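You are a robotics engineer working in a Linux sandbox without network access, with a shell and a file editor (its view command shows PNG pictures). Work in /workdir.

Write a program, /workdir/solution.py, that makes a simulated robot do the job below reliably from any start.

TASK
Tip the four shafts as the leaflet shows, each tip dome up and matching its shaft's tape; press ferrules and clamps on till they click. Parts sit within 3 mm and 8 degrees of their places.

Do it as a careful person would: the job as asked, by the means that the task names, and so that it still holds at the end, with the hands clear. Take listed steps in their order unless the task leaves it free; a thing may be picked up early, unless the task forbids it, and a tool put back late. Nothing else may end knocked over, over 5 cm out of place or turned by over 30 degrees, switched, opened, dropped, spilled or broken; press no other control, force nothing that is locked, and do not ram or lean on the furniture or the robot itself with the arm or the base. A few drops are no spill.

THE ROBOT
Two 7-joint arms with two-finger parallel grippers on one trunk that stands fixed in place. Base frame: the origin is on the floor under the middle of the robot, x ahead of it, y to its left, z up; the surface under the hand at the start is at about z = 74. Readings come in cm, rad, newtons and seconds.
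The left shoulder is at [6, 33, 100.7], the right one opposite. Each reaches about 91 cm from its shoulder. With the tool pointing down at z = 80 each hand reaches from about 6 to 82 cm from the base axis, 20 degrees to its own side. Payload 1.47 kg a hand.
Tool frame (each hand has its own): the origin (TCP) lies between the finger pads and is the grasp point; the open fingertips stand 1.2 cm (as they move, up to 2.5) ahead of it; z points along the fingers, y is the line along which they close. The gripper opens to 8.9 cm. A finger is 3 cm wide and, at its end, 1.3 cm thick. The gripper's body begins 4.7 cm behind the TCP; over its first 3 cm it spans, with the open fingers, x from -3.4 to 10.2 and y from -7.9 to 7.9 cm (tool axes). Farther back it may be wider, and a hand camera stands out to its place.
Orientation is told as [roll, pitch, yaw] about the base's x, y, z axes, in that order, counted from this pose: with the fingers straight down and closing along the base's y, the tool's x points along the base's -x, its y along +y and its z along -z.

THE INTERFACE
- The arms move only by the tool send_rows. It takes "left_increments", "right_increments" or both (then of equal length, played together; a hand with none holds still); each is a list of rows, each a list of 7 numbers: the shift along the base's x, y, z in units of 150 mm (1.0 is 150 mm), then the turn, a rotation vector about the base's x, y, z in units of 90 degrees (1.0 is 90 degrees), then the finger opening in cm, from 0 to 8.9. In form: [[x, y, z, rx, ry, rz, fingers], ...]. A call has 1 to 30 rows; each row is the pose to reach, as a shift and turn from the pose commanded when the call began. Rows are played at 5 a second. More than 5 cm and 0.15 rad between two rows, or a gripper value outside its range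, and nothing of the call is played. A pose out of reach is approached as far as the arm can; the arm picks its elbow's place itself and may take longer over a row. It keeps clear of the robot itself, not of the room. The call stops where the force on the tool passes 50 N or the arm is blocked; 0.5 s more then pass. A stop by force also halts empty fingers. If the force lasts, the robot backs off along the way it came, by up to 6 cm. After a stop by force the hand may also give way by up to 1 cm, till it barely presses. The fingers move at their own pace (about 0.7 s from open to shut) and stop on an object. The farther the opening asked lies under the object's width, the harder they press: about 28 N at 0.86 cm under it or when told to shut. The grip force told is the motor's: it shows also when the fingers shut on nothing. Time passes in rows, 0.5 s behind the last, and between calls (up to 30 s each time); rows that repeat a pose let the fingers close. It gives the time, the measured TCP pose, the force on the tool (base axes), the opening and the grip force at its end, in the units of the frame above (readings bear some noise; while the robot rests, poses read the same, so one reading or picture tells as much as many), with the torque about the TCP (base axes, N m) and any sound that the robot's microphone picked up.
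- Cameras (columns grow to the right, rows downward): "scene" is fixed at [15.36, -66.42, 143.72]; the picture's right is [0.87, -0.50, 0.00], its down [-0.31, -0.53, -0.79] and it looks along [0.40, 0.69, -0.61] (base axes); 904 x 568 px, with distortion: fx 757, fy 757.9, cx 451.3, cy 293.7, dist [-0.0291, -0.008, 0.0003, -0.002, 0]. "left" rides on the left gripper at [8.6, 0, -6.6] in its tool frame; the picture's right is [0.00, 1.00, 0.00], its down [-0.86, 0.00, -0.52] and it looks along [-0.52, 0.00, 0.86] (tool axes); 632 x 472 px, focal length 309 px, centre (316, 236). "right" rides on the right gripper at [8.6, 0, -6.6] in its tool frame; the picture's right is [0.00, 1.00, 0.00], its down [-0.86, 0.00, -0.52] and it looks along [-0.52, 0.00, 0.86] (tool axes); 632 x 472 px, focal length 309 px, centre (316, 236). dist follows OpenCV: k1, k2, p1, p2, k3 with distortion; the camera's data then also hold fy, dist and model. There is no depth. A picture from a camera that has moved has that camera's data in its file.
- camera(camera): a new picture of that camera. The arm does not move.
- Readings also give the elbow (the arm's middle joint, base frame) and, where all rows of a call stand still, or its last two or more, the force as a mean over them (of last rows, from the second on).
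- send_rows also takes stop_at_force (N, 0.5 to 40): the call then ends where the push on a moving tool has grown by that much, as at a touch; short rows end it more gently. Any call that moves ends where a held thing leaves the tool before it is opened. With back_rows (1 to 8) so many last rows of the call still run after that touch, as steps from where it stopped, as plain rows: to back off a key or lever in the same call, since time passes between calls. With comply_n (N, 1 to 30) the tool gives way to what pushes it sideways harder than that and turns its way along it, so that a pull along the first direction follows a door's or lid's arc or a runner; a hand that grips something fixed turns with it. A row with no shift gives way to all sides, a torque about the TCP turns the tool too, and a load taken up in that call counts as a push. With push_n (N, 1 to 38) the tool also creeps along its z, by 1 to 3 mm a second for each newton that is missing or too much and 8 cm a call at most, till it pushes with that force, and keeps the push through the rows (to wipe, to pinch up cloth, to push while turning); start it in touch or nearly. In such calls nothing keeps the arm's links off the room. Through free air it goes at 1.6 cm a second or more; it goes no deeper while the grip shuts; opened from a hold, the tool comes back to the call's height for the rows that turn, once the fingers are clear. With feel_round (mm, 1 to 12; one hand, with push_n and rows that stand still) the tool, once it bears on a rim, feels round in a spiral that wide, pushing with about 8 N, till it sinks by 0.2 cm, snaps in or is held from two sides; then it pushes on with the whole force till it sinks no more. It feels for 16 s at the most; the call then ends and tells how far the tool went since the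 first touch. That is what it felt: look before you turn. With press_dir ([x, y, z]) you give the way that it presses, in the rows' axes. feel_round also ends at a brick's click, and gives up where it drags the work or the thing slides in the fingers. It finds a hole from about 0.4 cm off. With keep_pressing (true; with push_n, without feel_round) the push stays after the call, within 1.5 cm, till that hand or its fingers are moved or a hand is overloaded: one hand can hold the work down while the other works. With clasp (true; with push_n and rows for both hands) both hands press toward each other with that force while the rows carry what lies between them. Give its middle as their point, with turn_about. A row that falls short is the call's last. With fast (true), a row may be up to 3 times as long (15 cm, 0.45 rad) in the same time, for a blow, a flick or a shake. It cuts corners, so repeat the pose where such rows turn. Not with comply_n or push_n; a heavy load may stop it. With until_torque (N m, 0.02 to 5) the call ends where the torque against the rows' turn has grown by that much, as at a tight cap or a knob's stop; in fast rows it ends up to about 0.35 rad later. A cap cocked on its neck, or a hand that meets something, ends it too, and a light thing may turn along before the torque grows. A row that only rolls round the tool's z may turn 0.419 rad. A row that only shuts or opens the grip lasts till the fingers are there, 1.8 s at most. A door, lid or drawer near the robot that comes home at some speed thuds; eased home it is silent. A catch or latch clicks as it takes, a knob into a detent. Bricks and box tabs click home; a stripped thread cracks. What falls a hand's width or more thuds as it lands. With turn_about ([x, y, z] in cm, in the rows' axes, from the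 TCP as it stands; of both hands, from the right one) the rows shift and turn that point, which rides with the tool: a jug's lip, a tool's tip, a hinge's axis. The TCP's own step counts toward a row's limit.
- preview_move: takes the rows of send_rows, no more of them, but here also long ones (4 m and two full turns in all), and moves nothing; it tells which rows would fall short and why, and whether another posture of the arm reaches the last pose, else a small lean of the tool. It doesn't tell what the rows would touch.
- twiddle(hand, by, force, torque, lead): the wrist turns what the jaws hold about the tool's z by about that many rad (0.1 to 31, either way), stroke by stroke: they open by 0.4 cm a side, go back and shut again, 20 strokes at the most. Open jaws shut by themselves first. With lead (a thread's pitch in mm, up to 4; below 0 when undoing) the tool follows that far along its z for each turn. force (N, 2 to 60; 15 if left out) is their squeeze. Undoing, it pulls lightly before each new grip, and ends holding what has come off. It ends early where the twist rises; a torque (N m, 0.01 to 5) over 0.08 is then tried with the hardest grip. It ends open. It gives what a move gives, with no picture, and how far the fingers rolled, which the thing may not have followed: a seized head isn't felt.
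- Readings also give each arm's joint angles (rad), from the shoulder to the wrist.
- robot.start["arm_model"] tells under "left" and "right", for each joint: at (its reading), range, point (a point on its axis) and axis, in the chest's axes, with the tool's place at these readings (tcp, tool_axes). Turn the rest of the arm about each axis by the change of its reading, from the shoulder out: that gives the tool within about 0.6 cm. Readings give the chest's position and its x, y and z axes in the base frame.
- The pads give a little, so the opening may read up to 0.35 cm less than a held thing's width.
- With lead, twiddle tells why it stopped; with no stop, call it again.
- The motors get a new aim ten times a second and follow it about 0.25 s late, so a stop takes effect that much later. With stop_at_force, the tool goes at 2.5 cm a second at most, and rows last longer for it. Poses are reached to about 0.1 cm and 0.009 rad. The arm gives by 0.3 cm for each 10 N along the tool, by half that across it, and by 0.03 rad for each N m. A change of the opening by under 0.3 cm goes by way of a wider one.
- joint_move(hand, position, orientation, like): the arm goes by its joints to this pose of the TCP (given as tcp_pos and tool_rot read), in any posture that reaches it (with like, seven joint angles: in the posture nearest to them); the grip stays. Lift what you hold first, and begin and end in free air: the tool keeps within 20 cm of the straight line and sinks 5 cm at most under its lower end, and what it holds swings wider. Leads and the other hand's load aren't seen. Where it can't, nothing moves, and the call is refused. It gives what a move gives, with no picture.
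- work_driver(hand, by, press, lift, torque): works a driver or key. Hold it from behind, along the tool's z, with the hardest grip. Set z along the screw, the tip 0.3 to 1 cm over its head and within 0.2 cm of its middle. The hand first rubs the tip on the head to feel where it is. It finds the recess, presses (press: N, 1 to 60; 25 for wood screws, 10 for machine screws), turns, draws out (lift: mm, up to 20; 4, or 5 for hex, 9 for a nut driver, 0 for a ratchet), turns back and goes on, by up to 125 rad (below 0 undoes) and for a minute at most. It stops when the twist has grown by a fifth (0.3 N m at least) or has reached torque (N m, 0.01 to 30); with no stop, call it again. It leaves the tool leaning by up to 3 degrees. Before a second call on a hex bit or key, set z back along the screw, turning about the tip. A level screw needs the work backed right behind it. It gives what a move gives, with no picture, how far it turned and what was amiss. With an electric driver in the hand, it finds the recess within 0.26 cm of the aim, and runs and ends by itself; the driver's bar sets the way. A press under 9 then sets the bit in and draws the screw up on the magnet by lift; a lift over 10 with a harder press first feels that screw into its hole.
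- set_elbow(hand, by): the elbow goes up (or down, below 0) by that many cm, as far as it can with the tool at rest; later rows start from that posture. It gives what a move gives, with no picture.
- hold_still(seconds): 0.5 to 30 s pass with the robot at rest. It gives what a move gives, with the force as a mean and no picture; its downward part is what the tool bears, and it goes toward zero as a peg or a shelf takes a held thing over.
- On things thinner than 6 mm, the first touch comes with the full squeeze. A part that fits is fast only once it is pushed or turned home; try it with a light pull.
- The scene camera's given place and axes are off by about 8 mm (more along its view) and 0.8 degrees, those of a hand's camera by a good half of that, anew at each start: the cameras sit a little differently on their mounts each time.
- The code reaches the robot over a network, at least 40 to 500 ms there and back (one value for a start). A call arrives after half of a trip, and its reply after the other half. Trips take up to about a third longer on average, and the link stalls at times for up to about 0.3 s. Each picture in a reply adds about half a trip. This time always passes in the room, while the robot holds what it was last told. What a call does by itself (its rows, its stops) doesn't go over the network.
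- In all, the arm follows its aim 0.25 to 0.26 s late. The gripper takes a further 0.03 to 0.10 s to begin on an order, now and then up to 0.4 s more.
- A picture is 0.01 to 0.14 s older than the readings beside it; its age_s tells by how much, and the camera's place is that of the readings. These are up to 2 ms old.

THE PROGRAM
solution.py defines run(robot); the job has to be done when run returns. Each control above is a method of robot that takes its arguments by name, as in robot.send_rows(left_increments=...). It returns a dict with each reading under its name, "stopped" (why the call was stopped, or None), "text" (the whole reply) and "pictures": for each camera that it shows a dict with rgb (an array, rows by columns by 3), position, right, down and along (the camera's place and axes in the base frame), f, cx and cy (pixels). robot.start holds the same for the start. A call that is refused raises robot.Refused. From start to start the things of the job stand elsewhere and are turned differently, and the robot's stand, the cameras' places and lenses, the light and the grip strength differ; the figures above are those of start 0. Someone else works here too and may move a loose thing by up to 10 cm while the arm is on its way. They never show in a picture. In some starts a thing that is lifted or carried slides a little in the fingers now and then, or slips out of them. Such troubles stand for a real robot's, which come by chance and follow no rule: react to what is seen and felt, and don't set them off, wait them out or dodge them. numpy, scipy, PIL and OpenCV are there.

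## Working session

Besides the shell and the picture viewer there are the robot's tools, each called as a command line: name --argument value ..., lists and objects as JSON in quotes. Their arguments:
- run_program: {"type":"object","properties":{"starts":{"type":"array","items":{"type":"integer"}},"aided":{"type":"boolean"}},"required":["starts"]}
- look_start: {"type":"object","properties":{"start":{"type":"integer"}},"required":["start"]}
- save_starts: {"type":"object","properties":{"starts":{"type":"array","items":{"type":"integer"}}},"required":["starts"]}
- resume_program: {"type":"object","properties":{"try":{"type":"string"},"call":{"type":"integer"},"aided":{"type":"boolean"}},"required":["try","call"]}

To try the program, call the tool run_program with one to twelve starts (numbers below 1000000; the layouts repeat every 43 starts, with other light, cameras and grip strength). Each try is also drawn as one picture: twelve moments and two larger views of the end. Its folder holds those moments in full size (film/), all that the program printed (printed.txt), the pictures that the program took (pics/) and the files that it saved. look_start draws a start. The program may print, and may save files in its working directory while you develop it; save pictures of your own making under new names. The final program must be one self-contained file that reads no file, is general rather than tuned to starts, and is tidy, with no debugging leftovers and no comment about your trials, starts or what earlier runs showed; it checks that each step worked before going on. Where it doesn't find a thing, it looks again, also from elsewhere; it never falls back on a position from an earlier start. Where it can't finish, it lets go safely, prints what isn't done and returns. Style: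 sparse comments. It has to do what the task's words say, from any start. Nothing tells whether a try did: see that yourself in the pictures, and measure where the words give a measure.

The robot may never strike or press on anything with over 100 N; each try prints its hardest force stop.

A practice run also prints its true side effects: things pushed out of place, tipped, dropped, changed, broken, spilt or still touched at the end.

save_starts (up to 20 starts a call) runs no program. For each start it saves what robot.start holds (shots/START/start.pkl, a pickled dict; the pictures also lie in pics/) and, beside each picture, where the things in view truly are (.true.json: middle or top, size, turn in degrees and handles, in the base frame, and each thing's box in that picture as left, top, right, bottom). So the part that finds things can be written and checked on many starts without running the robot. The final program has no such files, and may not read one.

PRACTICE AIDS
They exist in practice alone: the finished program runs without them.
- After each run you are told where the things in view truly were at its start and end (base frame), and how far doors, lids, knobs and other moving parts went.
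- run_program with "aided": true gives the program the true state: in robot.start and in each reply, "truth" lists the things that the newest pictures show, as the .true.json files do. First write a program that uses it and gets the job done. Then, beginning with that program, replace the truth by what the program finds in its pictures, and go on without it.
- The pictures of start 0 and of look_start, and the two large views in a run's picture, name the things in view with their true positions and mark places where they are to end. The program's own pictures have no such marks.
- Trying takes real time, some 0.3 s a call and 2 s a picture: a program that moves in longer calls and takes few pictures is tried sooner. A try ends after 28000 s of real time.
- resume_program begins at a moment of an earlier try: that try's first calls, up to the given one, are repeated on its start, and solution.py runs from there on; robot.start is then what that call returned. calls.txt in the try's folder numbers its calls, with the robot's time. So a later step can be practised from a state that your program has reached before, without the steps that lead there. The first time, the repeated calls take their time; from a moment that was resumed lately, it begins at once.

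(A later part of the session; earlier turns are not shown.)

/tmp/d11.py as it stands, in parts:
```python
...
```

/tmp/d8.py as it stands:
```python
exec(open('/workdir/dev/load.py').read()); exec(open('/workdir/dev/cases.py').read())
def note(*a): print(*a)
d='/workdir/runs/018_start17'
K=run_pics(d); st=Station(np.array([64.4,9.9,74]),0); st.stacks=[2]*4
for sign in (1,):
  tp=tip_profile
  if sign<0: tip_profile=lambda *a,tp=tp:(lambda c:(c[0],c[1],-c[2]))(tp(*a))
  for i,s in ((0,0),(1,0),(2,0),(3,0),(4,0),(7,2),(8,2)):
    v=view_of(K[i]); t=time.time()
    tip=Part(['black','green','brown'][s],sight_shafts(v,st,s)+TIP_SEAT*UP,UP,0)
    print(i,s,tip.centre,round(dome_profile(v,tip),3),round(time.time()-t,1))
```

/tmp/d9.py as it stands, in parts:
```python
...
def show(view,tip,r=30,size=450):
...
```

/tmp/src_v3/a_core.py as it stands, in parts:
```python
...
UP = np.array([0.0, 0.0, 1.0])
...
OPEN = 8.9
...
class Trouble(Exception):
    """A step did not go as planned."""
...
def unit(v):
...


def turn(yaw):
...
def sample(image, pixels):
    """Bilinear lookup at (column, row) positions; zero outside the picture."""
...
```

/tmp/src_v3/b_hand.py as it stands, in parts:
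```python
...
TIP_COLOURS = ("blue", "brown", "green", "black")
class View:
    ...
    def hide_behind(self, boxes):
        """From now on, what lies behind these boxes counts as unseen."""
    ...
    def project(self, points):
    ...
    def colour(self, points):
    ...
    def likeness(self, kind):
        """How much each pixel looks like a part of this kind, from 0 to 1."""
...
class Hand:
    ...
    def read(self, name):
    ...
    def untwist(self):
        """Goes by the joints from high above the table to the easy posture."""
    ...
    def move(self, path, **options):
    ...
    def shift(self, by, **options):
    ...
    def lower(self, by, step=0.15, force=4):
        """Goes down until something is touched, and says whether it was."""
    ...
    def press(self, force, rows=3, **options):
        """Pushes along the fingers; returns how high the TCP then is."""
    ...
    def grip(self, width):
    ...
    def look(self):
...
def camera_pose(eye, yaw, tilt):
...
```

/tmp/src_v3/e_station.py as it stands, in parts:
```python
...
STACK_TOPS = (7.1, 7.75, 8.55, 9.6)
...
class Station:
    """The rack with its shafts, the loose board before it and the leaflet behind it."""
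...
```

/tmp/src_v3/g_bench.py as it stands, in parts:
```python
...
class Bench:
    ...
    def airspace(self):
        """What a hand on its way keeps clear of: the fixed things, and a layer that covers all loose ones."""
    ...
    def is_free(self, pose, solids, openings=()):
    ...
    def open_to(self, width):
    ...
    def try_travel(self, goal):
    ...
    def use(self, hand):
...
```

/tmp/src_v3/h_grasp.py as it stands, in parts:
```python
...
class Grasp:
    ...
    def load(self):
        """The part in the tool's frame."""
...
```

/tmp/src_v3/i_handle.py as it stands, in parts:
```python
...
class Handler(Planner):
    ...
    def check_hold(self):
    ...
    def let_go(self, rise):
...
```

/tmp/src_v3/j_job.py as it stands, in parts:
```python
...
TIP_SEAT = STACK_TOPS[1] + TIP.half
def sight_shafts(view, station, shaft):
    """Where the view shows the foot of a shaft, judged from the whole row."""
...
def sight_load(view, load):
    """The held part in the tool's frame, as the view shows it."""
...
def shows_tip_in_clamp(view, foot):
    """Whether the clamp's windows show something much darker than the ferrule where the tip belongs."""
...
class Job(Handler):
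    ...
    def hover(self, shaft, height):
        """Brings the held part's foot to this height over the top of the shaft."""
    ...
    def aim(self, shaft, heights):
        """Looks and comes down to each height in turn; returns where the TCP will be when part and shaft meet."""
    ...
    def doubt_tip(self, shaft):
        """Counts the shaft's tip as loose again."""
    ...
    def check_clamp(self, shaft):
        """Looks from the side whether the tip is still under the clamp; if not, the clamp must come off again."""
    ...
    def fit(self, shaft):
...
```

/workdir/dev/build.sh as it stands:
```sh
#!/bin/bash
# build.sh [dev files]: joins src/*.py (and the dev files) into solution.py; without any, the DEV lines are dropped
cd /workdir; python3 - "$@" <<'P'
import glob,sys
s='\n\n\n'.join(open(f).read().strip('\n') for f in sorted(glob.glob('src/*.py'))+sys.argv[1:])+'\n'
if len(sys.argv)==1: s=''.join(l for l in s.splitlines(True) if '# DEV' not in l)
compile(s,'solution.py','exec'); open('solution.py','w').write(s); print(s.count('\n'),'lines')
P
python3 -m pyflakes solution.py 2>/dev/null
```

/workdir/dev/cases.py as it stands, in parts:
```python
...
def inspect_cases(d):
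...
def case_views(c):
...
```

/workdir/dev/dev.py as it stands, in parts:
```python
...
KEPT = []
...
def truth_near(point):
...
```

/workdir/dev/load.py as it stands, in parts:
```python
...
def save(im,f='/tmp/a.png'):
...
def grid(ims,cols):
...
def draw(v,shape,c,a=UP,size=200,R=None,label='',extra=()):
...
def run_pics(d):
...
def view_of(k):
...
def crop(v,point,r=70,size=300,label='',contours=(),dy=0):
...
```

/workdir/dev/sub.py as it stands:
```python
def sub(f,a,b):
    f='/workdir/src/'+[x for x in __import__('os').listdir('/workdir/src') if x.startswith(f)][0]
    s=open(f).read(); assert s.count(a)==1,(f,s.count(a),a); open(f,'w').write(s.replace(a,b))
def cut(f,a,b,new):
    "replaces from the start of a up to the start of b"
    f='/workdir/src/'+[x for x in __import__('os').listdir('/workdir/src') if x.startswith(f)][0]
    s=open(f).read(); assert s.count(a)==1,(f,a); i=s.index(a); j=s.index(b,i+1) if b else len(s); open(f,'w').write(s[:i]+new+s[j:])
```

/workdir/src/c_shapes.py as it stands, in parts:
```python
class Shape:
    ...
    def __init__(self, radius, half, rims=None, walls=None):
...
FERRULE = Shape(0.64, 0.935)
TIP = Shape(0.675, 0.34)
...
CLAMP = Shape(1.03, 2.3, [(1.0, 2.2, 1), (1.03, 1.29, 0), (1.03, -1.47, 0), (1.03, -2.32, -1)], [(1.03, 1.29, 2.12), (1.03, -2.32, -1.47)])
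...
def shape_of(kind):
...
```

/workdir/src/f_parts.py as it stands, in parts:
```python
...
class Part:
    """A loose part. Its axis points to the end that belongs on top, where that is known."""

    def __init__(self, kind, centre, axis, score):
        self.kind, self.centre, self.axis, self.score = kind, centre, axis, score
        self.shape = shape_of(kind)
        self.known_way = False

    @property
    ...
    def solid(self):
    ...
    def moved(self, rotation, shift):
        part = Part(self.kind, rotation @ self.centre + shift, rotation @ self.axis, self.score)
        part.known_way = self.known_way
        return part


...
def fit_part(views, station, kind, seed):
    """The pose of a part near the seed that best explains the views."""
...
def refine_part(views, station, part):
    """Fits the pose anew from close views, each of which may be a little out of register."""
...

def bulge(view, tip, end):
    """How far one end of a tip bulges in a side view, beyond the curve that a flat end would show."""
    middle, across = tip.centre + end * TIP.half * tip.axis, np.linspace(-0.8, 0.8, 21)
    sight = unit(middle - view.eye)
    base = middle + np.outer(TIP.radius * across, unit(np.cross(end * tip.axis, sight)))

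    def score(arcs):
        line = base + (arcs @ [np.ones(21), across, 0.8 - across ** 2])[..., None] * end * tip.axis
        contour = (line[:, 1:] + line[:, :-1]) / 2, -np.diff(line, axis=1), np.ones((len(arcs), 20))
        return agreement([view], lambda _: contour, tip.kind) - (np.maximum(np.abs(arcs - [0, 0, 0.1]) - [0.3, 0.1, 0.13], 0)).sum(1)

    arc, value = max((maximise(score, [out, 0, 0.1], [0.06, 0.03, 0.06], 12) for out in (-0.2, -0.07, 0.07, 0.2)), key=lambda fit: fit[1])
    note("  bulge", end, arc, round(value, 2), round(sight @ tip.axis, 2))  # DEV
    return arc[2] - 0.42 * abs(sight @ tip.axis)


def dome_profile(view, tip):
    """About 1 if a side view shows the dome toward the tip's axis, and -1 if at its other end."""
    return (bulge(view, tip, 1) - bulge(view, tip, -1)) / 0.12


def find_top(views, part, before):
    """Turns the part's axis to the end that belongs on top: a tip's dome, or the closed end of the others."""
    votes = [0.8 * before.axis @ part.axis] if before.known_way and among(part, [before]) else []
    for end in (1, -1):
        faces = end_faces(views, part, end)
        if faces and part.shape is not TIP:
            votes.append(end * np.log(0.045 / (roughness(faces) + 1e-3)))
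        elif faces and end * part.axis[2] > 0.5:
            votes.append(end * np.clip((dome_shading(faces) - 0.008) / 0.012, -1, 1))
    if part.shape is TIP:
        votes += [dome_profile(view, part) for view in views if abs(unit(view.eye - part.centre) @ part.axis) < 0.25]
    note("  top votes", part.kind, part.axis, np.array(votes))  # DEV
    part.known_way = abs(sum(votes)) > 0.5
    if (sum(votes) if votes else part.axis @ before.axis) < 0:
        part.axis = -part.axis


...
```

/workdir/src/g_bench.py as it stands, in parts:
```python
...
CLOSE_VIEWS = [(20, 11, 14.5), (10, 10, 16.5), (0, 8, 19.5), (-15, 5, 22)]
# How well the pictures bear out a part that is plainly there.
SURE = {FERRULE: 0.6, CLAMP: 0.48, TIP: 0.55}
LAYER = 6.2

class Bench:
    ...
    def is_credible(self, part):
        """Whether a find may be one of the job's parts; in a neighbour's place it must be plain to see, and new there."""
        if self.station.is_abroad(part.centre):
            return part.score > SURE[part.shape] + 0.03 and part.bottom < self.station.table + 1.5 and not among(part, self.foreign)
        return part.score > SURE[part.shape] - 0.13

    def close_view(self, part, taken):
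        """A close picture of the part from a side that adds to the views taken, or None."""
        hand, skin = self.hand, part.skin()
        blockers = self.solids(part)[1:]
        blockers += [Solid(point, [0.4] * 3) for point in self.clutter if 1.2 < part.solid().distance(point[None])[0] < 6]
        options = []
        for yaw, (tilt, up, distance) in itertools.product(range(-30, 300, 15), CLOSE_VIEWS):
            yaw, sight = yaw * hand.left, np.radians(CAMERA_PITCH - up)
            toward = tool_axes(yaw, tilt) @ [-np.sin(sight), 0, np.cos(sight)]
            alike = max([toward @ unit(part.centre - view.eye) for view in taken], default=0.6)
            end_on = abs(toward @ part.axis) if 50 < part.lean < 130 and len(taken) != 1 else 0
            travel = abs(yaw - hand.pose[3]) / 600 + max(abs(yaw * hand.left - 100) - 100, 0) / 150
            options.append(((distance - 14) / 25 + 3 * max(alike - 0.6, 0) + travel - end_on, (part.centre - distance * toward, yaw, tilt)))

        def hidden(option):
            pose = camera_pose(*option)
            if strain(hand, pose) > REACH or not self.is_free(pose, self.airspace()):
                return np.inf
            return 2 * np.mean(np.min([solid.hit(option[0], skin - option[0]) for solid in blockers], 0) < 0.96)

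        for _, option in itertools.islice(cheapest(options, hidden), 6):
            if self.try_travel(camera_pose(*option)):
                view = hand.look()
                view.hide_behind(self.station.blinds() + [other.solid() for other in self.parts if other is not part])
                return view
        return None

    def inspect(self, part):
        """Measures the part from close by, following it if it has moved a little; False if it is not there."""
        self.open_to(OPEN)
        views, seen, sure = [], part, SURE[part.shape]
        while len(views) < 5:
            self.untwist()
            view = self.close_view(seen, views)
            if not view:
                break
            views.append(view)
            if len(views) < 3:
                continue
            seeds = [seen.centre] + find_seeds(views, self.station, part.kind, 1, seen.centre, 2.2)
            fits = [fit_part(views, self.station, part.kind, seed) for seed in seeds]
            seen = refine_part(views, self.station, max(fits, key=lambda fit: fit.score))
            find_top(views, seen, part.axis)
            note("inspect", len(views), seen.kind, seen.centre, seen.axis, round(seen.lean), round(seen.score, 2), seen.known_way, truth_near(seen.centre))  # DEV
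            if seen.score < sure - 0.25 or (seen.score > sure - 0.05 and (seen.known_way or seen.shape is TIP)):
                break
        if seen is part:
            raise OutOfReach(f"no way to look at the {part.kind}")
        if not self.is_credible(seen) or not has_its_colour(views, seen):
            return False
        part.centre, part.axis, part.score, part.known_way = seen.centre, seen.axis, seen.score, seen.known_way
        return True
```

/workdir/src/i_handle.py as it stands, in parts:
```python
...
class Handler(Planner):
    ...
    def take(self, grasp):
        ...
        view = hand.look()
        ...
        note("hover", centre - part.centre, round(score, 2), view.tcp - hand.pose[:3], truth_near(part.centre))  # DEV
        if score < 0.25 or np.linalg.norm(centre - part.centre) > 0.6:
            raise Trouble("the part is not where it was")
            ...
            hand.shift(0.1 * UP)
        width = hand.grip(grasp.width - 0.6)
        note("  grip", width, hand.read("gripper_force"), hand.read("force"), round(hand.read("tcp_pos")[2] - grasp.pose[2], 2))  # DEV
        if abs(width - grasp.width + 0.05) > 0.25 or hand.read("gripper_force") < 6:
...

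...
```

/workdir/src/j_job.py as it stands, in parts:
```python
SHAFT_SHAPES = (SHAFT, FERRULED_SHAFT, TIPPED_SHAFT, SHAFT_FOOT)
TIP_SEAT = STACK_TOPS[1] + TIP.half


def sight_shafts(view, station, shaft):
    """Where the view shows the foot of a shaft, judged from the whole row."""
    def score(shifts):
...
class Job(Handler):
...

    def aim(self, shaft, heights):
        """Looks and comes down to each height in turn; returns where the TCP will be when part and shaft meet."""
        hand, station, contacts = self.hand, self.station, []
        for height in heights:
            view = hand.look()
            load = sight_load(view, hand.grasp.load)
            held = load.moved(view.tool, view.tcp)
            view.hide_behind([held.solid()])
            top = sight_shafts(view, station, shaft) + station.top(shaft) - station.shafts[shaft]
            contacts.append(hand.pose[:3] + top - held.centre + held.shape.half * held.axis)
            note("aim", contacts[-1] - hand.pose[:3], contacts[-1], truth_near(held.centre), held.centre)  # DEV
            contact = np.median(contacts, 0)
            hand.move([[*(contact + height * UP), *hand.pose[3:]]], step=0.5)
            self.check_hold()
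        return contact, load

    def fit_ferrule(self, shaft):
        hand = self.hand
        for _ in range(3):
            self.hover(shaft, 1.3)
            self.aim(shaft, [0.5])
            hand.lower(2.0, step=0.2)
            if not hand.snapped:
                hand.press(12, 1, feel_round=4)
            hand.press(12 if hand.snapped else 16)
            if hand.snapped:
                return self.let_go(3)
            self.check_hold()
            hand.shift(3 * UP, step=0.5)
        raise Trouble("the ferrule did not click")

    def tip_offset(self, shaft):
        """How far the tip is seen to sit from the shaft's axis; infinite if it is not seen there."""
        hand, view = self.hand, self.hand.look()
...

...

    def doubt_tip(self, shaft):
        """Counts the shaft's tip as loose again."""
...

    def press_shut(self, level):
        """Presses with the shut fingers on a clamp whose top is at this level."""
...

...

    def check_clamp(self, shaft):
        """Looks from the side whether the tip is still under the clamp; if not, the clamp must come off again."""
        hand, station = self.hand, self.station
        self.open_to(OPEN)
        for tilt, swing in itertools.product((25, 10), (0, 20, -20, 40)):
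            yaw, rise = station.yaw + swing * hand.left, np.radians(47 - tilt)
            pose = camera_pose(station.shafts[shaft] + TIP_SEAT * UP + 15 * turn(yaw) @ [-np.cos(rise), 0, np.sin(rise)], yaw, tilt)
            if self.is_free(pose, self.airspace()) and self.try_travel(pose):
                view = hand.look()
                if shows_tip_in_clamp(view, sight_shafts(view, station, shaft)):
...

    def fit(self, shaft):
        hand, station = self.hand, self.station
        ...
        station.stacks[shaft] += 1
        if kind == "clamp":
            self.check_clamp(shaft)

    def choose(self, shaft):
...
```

View /tmp/a.png

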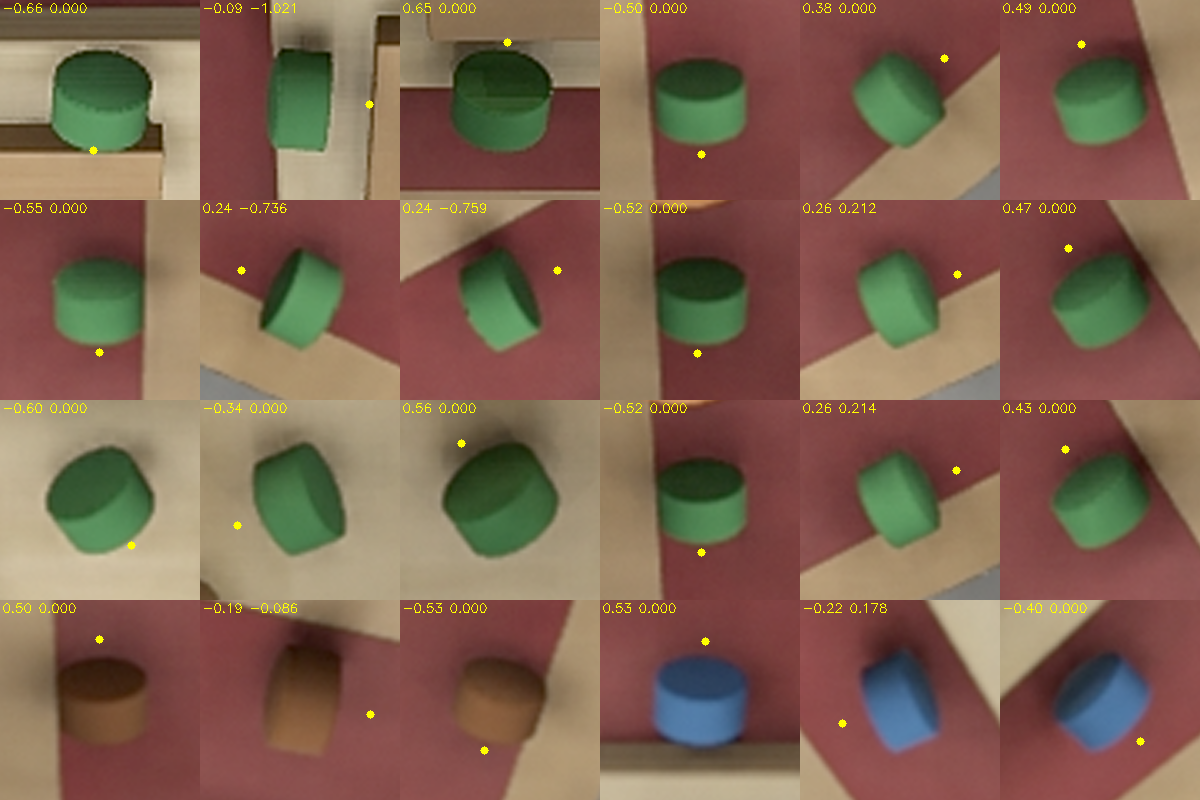

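```bash
cd /workdir; sed -i 's#/ 2, -np.diff(line, axis=1)#/ 2, np.diff(line, axis=1)#' src/f_parts.py; sed -i '/tp=tip_profile/d; /if sign<0/d' /tmp/d8.py; OMP_NUM_THREADS=1 python3 /tmp/d8.py | paste - - - -; OMP_NUM_THREADS=1 python3 /tmp/d11.py
```

```text
  shafts [-0.15  0.17 -0.15] 0.48	  bulge 1 [-0.01  0.   -0.03] 0.26 -0.24	  bulge -1 [0.07 0.08 0.1 ] 0.26 -0.28	0 0 [64.25 -0.43 81.94] -0.949 0.4
  shafts [-0.09 -0.01 -0.29] 0.46	  bulge 1 [0.3  0.04 0.16] 0.28 -0.14	  bulge -1 [-0.11  0.07  0.11] 0.29 -0.19	1 0 [64.31 -0.61 81.8 ] 0.57 0.4
  shafts [-0.12  0.13 -0.19] 0.46	  bulge 1 [0.28 0.   0.09] 0.26 -0.11	  bulge -1 [-0.04  0.08  0.01] 0.25 -0.16	2 0 [64.28 -0.47 81.9 ] 0.822 0.4
  shafts [-0.19  0.15  0.03] 0.47	  bulge 1 [-0.04 -0.   -0.03] 0.3 -0.12	  bulge -1 [0.22 0.03 0.1 ] 0.28 -0.19	3 0 [64.21 -0.45 82.12] -0.841 0.4
  shafts [-0.16  0.07 -0.07] 0.53	  bulge 1 [0.06 0.   0.07] 0.38 -0.1	  bulge -1 [ 0.28 -0.01 -0.03] 0.34 -0.17	4 0 [64.24 -0.53 82.02] 1.085 0.4
  shafts [-0.12  0.05 -0.03] 0.47	  bulge 1 [-0.17  0.    0.08] 0.26 -0.11	  bulge -1 [0.13 0.   0.16] 0.26 -0.17	7 2 [64.28 13.45 82.06] -0.429 0.4
  shafts [-0.07  0.03 -0.03] 0.44	  bulge 1 [0.05 0.04 0.12] 0.28 -0.1	  bulge -1 [0.16 0.01 0.09] 0.28 -0.16	8 2 [64.33 13.43 82.06] 0.463 0.4
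/workdir/runs/015_start27 [139, 140, 141] [ 0.99 -0.11 -0.02] 0.6811290949071217
  bulge 1 [ 0.12  0.03 -0.03] 0.19 0.11
  bulge -1 [ 0.11 -0.    0.07] 0.13 0.07
/workdir/runs/015_start4 [193, 194, 195] [-1.   -0.01 -0.01] 0.6163900588289896
/workdir/runs/015_start4 [198, 199, 200] [ 1.   -0.02 -0.02] 0.6365376984473268
  bulge 1 [-0.12 -0.   -0.03] 0.28 -0.22
  bulge -1 [ 0.14 -0.01  0.2 ] 0.14 -0.26
  bulge 1 [-0.17 -0.02  0.03] 0.24 -0.22
  bulge -1 [0.15 0.01 0.19] 0.15 -0.26
/workdir/runs/015_start4 [203, 204, 205] [-1.    0.06  0.  ] 0.6129915322135749
  bulge 1 [-0.13  0.   -0.  ] 0.22 -0.24
  bulge -1 [ 0.15 -0.01  0.19] 0.14 -0.28
/workdir/runs/015_start4 [208, 209, 210] [0.9  0.44 0.  ] 0.7268024653771648
/workdir/runs/015_start4 [213, 214, 215] [-1.  0. -0.] 0.6141662869869382
  bulge 1 [-0.19 -0.    0.13] 0.22 -0.24
  bulge -1 [ 0.17 -0.01  0.16] 0.13 -0.28
/workdir/runs/017_start14 [69, 70, 71] [ 1.    0.01 -0.  ] 0.5210422968999194
  bulge 1 [ 0.18 -0.04  0.09] 0.09 0.21
  bulge -1 [-0.29  0.1   0.23] 0.12 0.17
/workdir/runs/017_start14 [82, 83, 84] [-1.    0.08  0.  ] 0.590203616635985
  bulge 1 [0.15 0.02 0.12] 0.18 0.24
  bulge -1 [-0.29 -0.07  0.18] 0.21 0.2
```

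```bash
cd /workdir; sed -i 's#/ 2, np.diff(line, axis=1)#/ 2, -np.diff(line, axis=1)#' src/f_parts.py; OMP_NUM_THREADS=1 python3 /tmp/d8.py | paste - - - -
```

```text
  shafts [-0.15  0.17 -0.15] 0.48	  bulge 1 [ 0.19 -0.04  0.16] 0.38 -0.24	  bulge -1 [0.   0.01 0.23] 0.47 -0.28	0 0 [64.25 -0.43 81.94] -0.46 0.4
  shafts [-0.09 -0.01 -0.29] 0.46	  bulge 1 [ 0.27 -0.02  0.14] 0.45 -0.14	  bulge -1 [-0.22  0.01  0.23] 0.48 -0.19	1 0 [64.31 -0.61 81.8 ] -0.568 0.4
  shafts [-0.12  0.13 -0.19] 0.46	  bulge 1 [0.23 0.   0.11] 0.53 -0.11	  bulge -1 [-0.2  -0.    0.23] 0.52 -0.16	2 0 [64.28 -0.47 81.9 ] -0.838 0.4
  shafts [-0.19  0.15  0.03] 0.47	  bulge 1 [ 0.1   0.02 -0.01] 0.6 -0.12	  bulge -1 [ 0.1  -0.1   0.22] 0.48 -0.19	3 0 [64.21 -0.45 82.12] -1.614 0.6
  shafts [-0.16  0.07 -0.07] 0.53	  bulge 1 [0.01 0.01 0.11] 0.57 -0.1	  bulge -1 [ 0.06 -0.    0.15] 0.5 -0.17	4 0 [64.24 -0.53 82.02] -0.07 0.6
  shafts [-0.12  0.05 -0.03] 0.47	  bulge 1 [-0.01  0.03  0.16] 0.54 -0.11	  bulge -1 [ 0.1  -0.    0.15] 0.59 -0.17	7 2 [64.28 13.45 82.06] 0.299 0.6
  shafts [-0.07  0.03 -0.03] 0.44	  bulge 1 [-0.    0.03  0.14] 0.56 -0.1	  bulge -1 [ 0.15 -0.01  0.07] 0.58 -0.16	8 2 [64.33 13.43 82.06] 0.785 0.6
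```

```bash
cd /workdir; cat > /tmp/d12.py <<'E'
exec(open('/workdir/dev/load.py').read()); exec(open('/workdir/dev/cases.py').read())
def bulge2(view, tip, end, draw=None):
    middle, across = tip.centre + end * TIP.half * tip.axis, np.linspace(-0.8, 0.8, 21)
    sight = unit(middle - view.eye)
    base = middle + np.outer(TIP.radius * across, unit(np.cross(tip.axis, sight)))
    arcs = np.array(list(itertools.product(np.arange(-0.3, 0.4, 0.02), np.arange(-0.12, 0.13, 0.02), np.arange(0, 0.25, 0.01))))
    line = base + (arcs @ [np.ones(21), across, 0.25 - across ** 2])[..., None] * end * tip.axis
    own = np.median(view.colour(tip.centre + np.outer(across/2, np.cross(tip.axis, sight))), 0)
    inside, outside = (np.linalg.norm(view.colour(line + side * 0.03 * end * tip.axis) - own, axis=-1) for side in (-1, 1))
    s = (np.tanh(outside/.3) - np.tanh(inside/.3)).mean(1); k = s.argmax()
    if draw is not None: draw.append(line[k])
    print('  ',end,arcs[k],round(s[k],2),round(sight@tip.axis,2),end='')
    return arcs[k, 2] - 0.42 * abs(sight @ tip.axis)
def test(v,tip,r=30):
    L=[]; e=(bulge2(v,tip,1,L)-bulge2(v,tip,-1,L))/.12; print('  =>',round(e,2))
    im=crop(v,tip.centre,r,300,f'{e:.2f}'); m=v.project(tip.centre)
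    for q in v.project(np.vstack(L)): cv2.circle(im,tuple(np.round((q-m)*150/r+150).astype(int)),1,(0,255,255),-1)
    return im
d='/workdir/runs/018_start17'
K=run_pics(d); st=Station(np.array([64.4,9.9,74]),0); st.stacks=[2]*4; ims=[]
for i,s in ((0,0),(1,0),(2,0),(3,0),(4,0),(7,2),(8,2)):
    v=view_of(K[i]); ims.append(test(v,Part(['black','green','brown'][s],sight_shafts(v,st,s)+TIP_SEAT*UP,UP,0)))
for d in sorted(glob.glob('/workdir/runs/01[57]_*')):
    for c in inspect_cases(d):
        if c['kind'] in TIP_COLOURS and 80<c['tilt']<100:
            vs,st=case_views(c); p=refine_part(vs,st,fit_part(vs,st,c['kind'],c['centre']))
            for v in vs:
                if abs(unit(v.eye-p.centre)@p.axis)<.3: ims.append(test(v,p,22))
save(grid(ims,5))
E
OMP_NUM_THREADS=1 python3 /tmp/d12.py
```

```text
   1 [-0.02  0.04  0.  ] 0.47 -0.24   -1 [0.1  0.   0.24] 0.51 -0.28  => -1.85
   1 [0.2 0.  0. ] 0.61 -0.14   -1 [-0.1   0.    0.18] 0.64 -0.19  => -1.32
   1 [0. 0. 0.] 0.6 -0.09   -1 [0.1 0.  0.2] 0.68 -0.15  => -1.47
   1 [-0.04  0.    0.  ] 0.6 -0.12   -1 [0.16 0.   0.18] 0.52 -0.19  => -1.27
   1 [-0.04  0.    0.  ] 0.75 -0.1   -1 [0.16 0.   0.14] 0.64 -0.17  => -0.91
   1 [-0.12  0.04  0.01] 0.3 -0.11   -1 [0.2 0.  0.1] 0.73 -0.17  => -0.54
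   1 [-0.1  0.   0. ] 0.34 -0.1   -1 [0.18 0.   0.09] 0.68 -0.17  => -0.51
   1 [-0.06  0.12  0.03] 0.16 -0.06   -1 [ 0.1  -0.04  0.02] 0.57 -0.11  => 0.24
   1 [0.16 0.   0.12] 0.32 0.25   -1 [-0.14 -0.02  0.  ] 0.45 0.21  => 0.86
   1 [0.2  0.   0.01] 0.18 0.27   -1 [-0.14  0.08  0.  ] 0.37 0.23  => -0.06
   1 [-0.14 -0.02  0.  ] 0.24 -0.24   -1 [0.2  0.   0.09] 0.31 -0.28  => -0.61
   1 [-0.12 -0.02  0.  ] 0.24 -0.24   -1 [0.2  0.   0.09] 0.33 -0.28  => -0.61
   1 [0.02 0.1  0.  ] 0.05 -0.17   -1 [ 0.22 -0.02  0.05] 0.08 -0.21  => -0.25
   1 [ 0.18 -0.02  0.02] 0.21 0.25   -1 [-0.16  0.1   0.  ] 0.24 0.21  => 0.03
```

View /tmp/a.png

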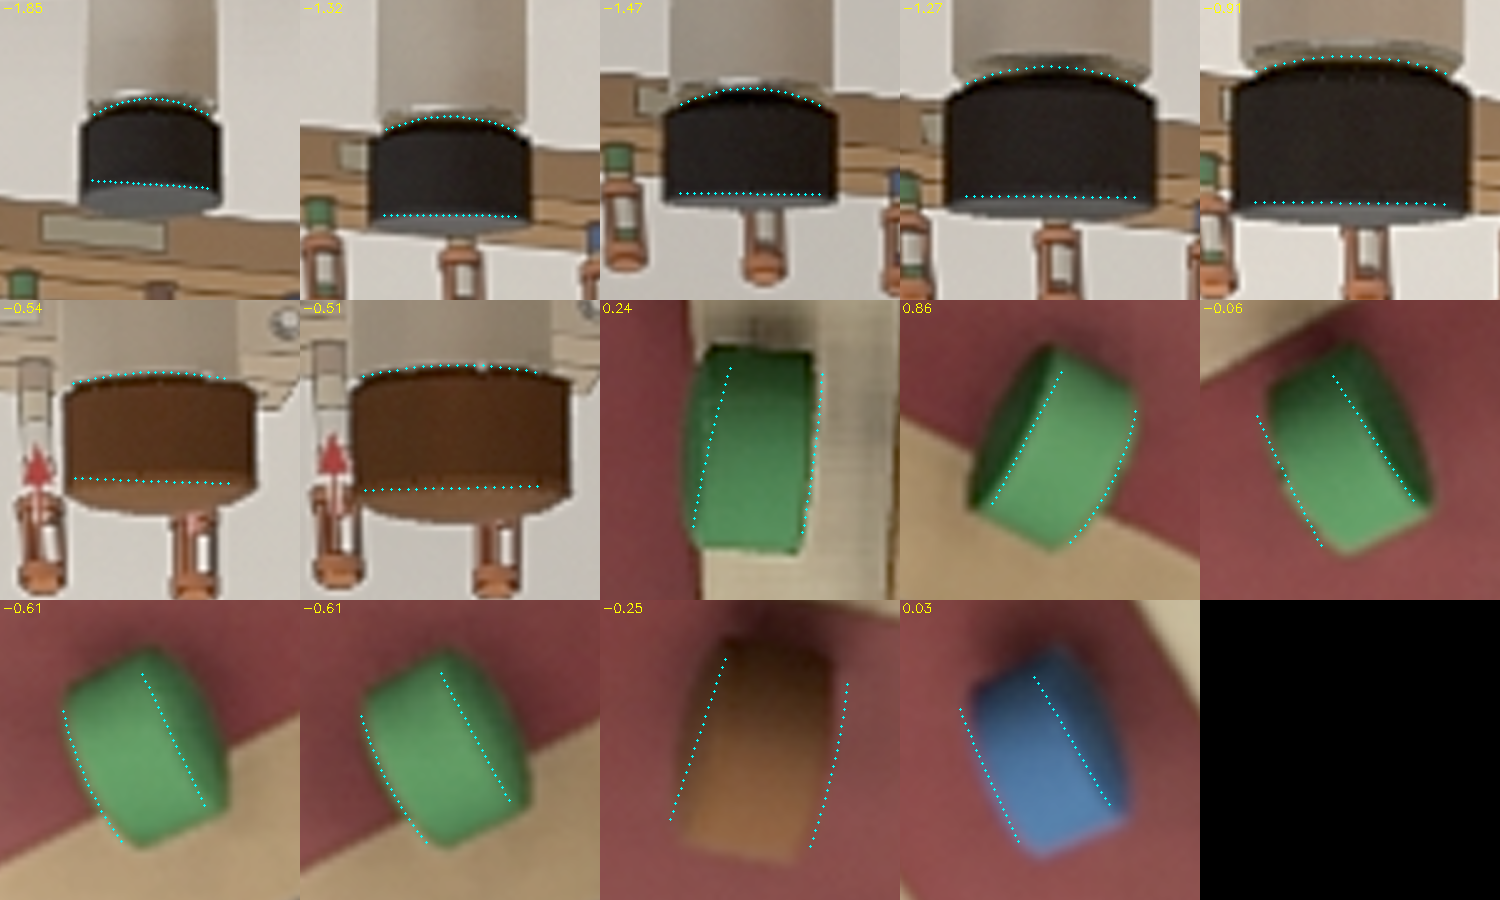

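```bash
cd /workdir; cat > /tmp/e5.py <<'E'
exec(open('/workdir/dev/sub.py').read())
cut('f_','def bulge','def dome_profile','''def bulge(view, tip, end):
    """How far one end of a tip bulges in a side view, beyond the curve that a flat end would show."""
    middle, across, out = tip.centre + end * TIP.half * tip.axis, np.linspace(-0.8, 0.8, 21), end * tip.axis
    sight = unit(middle - view.eye)
    arcs = np.array(list(itertools.product(np.arange(-0.3, 0.45, 0.02), np.arange(-0.1, 0.11, 0.02), np.arange(0, 0.25, 0.01))))
    line = middle + np.outer(TIP.radius * across, unit(np.cross(out, sight))) + (arcs @ [across ** 0, across, 0.25 - across ** 2])[..., None] * out
    step = np.linalg.norm(view.colour(line + 0.03 * out) - view.colour(line - 0.03 * out), axis=-1)
    inside, outside = (sample(view.likeness(tip.kind), view.project(line + side * 0.1 * out)) for side in (-1, 1))
    best = (np.sqrt(step) * (0.2 + np.maximum(inside - outside, 0))).mean(1).argmax()
    note("  bulge", end, arcs[best], round(sight @ tip.axis, 2))  # DEV
    return arcs[best, 2] - 0.42 * abs(sight @ tip.axis)


''')
sub('f_','@ part.axis) < 0.25]','@ part.axis) < 0.15]')
# bench
sub('g_','''# How well the pictures bear out a part that is plainly there.
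SURE = {FERRULE: 0.6, CLAMP: 0.48, TIP: 0.55}
''','''# How well the pictures bear out a part that is plainly there, and one that barely shows.
SURE = {FERRULE: 0.6, CLAMP: 0.48, TIP: 0.55}
FAINT = {FERRULE: 0.4, CLAMP: 0.35, TIP: 0.4}
''')
sub('g_','return part.score > SURE[part.shape] - 0.13','return part.score > FAINT[part.shape]')
sub('g_','''            end_on = abs(toward @ part.axis) if 50 < part.lean < 130 and len(taken) != 1 else 0
''','''            end_on = abs(toward @ part.axis) * (-2 if len(taken) % 2 else 1) * (50 < part.lean < 130)
''')
sub('g_','''            options.append(((distance - 14) / 25 + 3 * max(alike - 0.6, 0) + travel - end_on, (part.centre - distance * toward, yaw, tilt)))
''','''            if alike < 0.99:
                options.append(((distance - 14) / 25 + 3 * max(alike - 0.6, 0) + travel - end_on, (part.centre - distance * toward, yaw, tilt)))
''')
sub('g_','find_top(views, seen, part.axis)','find_top(views, seen, part)')
sub('g_','if seen.score < sure - 0.25 or (seen.score > sure - 0.05 and (seen.known_way or seen.shape is TIP)):','if seen.score < sure - 0.25 or (seen.score > sure - 0.05 and seen.known_way):')
# handle
sub('i_','if score < 0.25 or','if score < min(0.25, 0.45 * part.score) or')
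sub('i_','width = hand.grip(grasp.width - 0.6)\n        note("  grip"','width = hand.grip(grasp.width - (0.9 if part.shape is FERRULE else 0.6))\n        note("  grip"')
# job
sub('j_','''TIP_SEAT = STACK_TOPS[1] + TIP.half
''','''TIP_SEAT = STACK_TOPS[1] + TIP.half
# Views of a shaft's top, as the hand's tilt, the camera's elevation and its distance.
LEVEL_VIEWS = [(50, 7, 12), (40, 6.5, 14), (55, 9, 11)]
WINDOW_VIEWS = [(25, 22, 15), (10, 37, 15)]
''')
cut('j_','    def aim(','    def tip_offset','''    def aim(self, shaft, heights):
        """Looks and comes down to each height in turn; returns where the TCP will be when part and shaft meet."""
        hand, station, contacts = self.hand, self.station, []
        hand.move([hand.pose], hold=3)
        for height in heights + heights[-1:] * 2:
            view = hand.look()
            load = sight_load(view, hand.grasp.load)
            held = load.moved(view.tool, view.tcp)
            view.hide_behind([held.solid()])
            top = sight_shafts(view, station, shaft) + station.top(shaft) - station.shafts[shaft]
            contacts.append(hand.pose[:3] + top - held.centre + held.shape.half * held.axis)
            note("aim", contacts[-1] - hand.pose[:3], contacts[-1], truth_near(held.centre), held.centre)  # DEV
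            contact = np.median(contacts, 0)
            hand.move([[*(contact + height * UP), *hand.pose[3:]]], step=0.5, hold=2)
            self.check_hold()
            if len(contacts) >= len(heights) and np.linalg.norm((contacts[-1] - contact)[:2]) < 0.08:
                break
        return contact, load

    def fit_ferrule(self, shaft):
        hand = self.hand
        self.hover(shaft, 1.3)
        self.aim(shaft, [0.8, 0.5])
        hand.lower(2.0, step=0.2)
        if not hand.snapped:
            hand.press(12, 1, feel_round=4)
        hand.press(12 if hand.snapped else 16)
        if not hand.snapped:
            hand.shift(3 * UP, step=0.5)
            raise Trouble("the ferrule did not click")
        self.let_go(3)

''')
cut('j_','    def doubt_tip','    def press_shut','''    def doubt_tip(self, shaft, axis=UP):
        """Counts the shaft's tip as loose again."""
        station = self.station
        station.stacks[shaft] = 1
        self.parts.append(Part(station.tapes[shaft], station.shafts[shaft] + TIP_SEAT * UP, axis, 0, known_way=axis[2] < 0))

    def side_view(self, shaft, attitudes):
        """A picture of the shaft's top from the side, by whichever hand gets there."""
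        seat = self.station.shafts[shaft] + TIP_SEAT * UP
        for hand in sorted(self.hands, key=lambda hand: hand is not self.hand):
            self.use(hand)
            self.open_to(OPEN)
            self.untwist()
            for (tilt, rise, distance), swing in itertools.product(attitudes, (0, -20, 20, -40)):
                yaw, rise = self.station.yaw + swing * hand.left, np.radians(rise)
                pose = camera_pose(seat + distance * turn(yaw) @ [-np.cos(rise), 0, np.sin(rise)], yaw, tilt)
                if self.is_free(pose, self.airspace()) and self.try_travel(pose):
                    return hand.look()
        raise Trouble("no way to look at the shaft from the side")

    def check_dome(self, shaft):
        """Looks at the tip's profile; if its flat side is up, it must come off again."""
        view = self.side_view(shaft, LEVEL_VIEWS)
        tip = Part(self.station.tapes[shaft], sight_shafts(view, self.station, shaft) + TIP_SEAT * UP, UP, 0)
        if dome_profile(view, tip) < 0:
            self.doubt_tip(shaft, -UP)

''')
cut('j_','    def check_clamp','    def fit(','''    def check_clamp(self, shaft):
        """Looks whether the tip is still under the clamp; if not, the clamp must come off again."""
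        station, view = self.station, self.side_view(shaft, WINDOW_VIEWS)
        if not shows_tip_in_clamp(view, sight_shafts(view, station, shaft)):
            self.parts.append(Part("clamp", station.top(shaft) - CLAMP.half * UP, UP, 0))
            station.stacks[shaft] = 1
            raise Trouble("there is no tip under the clamp")

''')
sub('j_','''        if kind == "clamp":
            self.check_clamp(shaft)
''','''        if stack:
            (self.check_dome if stack == 1 else self.check_clamp)(shaft)
''')
sub('f_','''    def __init__(self, kind, centre, axis, score):
        self.kind, self.centre, self.axis, self.score = kind, centre, axis, score
        self.shape = shape_of(kind)
        self.known_way = False
''','''    def __init__(self, kind, centre, axis, score, known_way=False):
        self.kind, self.centre, self.axis, self.score, self.known_way = kind, centre, axis, score, known_way
        self.shape = shape_of(kind)
''')
sub('f_','''        part = Part(self.kind, rotation @ self.centre + shift, rotation @ self.axis, self.score)
        part.known_way = self.known_way
        return part
''','''        return Part(self.kind, rotation @ self.centre + shift, rotation @ self.axis, self.score, self.known_way)
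''')
E
python3 /tmp/e5.py; cat > dev/spoil.py <<'E'
SPOIL = set(TIP_COLOURS)
_find_top, _check_dome = find_top, Job.check_dome


def true_tilt(kind):
    for k in KEPT[::-1]:
        for t in k["truth"] or []:
            if t["name"] == kind + " cue tip":
                return t["tilt"]


def find_top(views, part, before):
    _find_top(views, part, before)
    if part.kind in SPOIL:
        if abs(part.axis[2]) > 0.5:
            part.axis = part.axis * np.sign(part.axis[2]) * (1 if true_tilt(part.kind) > 90 else -1)
        elif part.axis @ before.axis < 0:
            part.axis = -part.axis
        note("  spoiled", part.axis)
        part.known_way = True


def check_dome(self, shaft):
    kind = self.station.tapes[shaft]
    tilt = true_tilt(kind)
    for attitudes in (LEVEL_VIEWS[:1], LEVEL_VIEWS[1:]):
        view = self.side_view(shaft, attitudes)
        tip = Part(kind, sight_shafts(view, self.station, shaft) + TIP_SEAT * UP, UP, 0)
        note("DOME", len(KEPT) - 1, kind, tip.centre, tilt, dome_profile(view, tip))
    SPOIL.discard(kind)
    if tilt > 90:
        self.doubt_tip(shaft, -UP)


Job.check_dome = check_dome
E
dev/build.sh dev/dev.py dev/spoil.py; OMP_NUM_THREADS=1 python3 /tmp/d8.py | paste - - - -
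```

```text
1937 lines
  shafts [-0.15  0.17 -0.15] 0.48	  bulge 1 [ 0.28 -0.06  0.06] -0.24	  bulge -1 [0.08 0.   0.19] -0.28	0 0 [64.25 -0.43 81.94] -0.936 0.4
  shafts [-0.08 -0.01 -0.29] 0.46	  bulge 1 [ 0.36 -0.02  0.12] -0.14	  bulge -1 [-0.12  0.    0.14] -0.19	1 0 [64.32 -0.61 81.8 ] 0.01 0.4
  shafts [-0.15  0.14 -0.  ] 0.46	  bulge 1 [0.12 0.   0.05] -0.09	  bulge -1 [0.12 0.   0.24] -0.15	2 0 [64.25 -0.46 82.09] -1.389 0.4
  shafts [-0.18  0.14  0.02] 0.47	  bulge 1 [0.1  0.02 0.  ] -0.12	  bulge -1 [0.16 0.   0.19] -0.19	3 0 [64.22 -0.46 82.11] -1.351 0.4
  shafts [-0.17  0.07 -0.07] 0.53	  bulge 1 [0.06 0.   0.02] -0.1	  bulge -1 [0.14 0.   0.12] -0.17	4 0 [64.23 -0.53 82.02] -0.572 0.4
  shafts [-0.13  0.05 -0.03] 0.47	  bulge 1 [0.08 0.02 0.15] -0.11	  bulge -1 [0.18 0.   0.11] -0.17	7 2 [64.27 13.45 82.06] 0.544 0.4
  shafts [-0.08  0.03 -0.04] 0.45	  bulge 1 [0.1  0.02 0.13] -0.1	  bulge -1 [0.18 0.   0.05] -0.17	8 2 [64.32 13.43 82.05] 0.906 0.5
```

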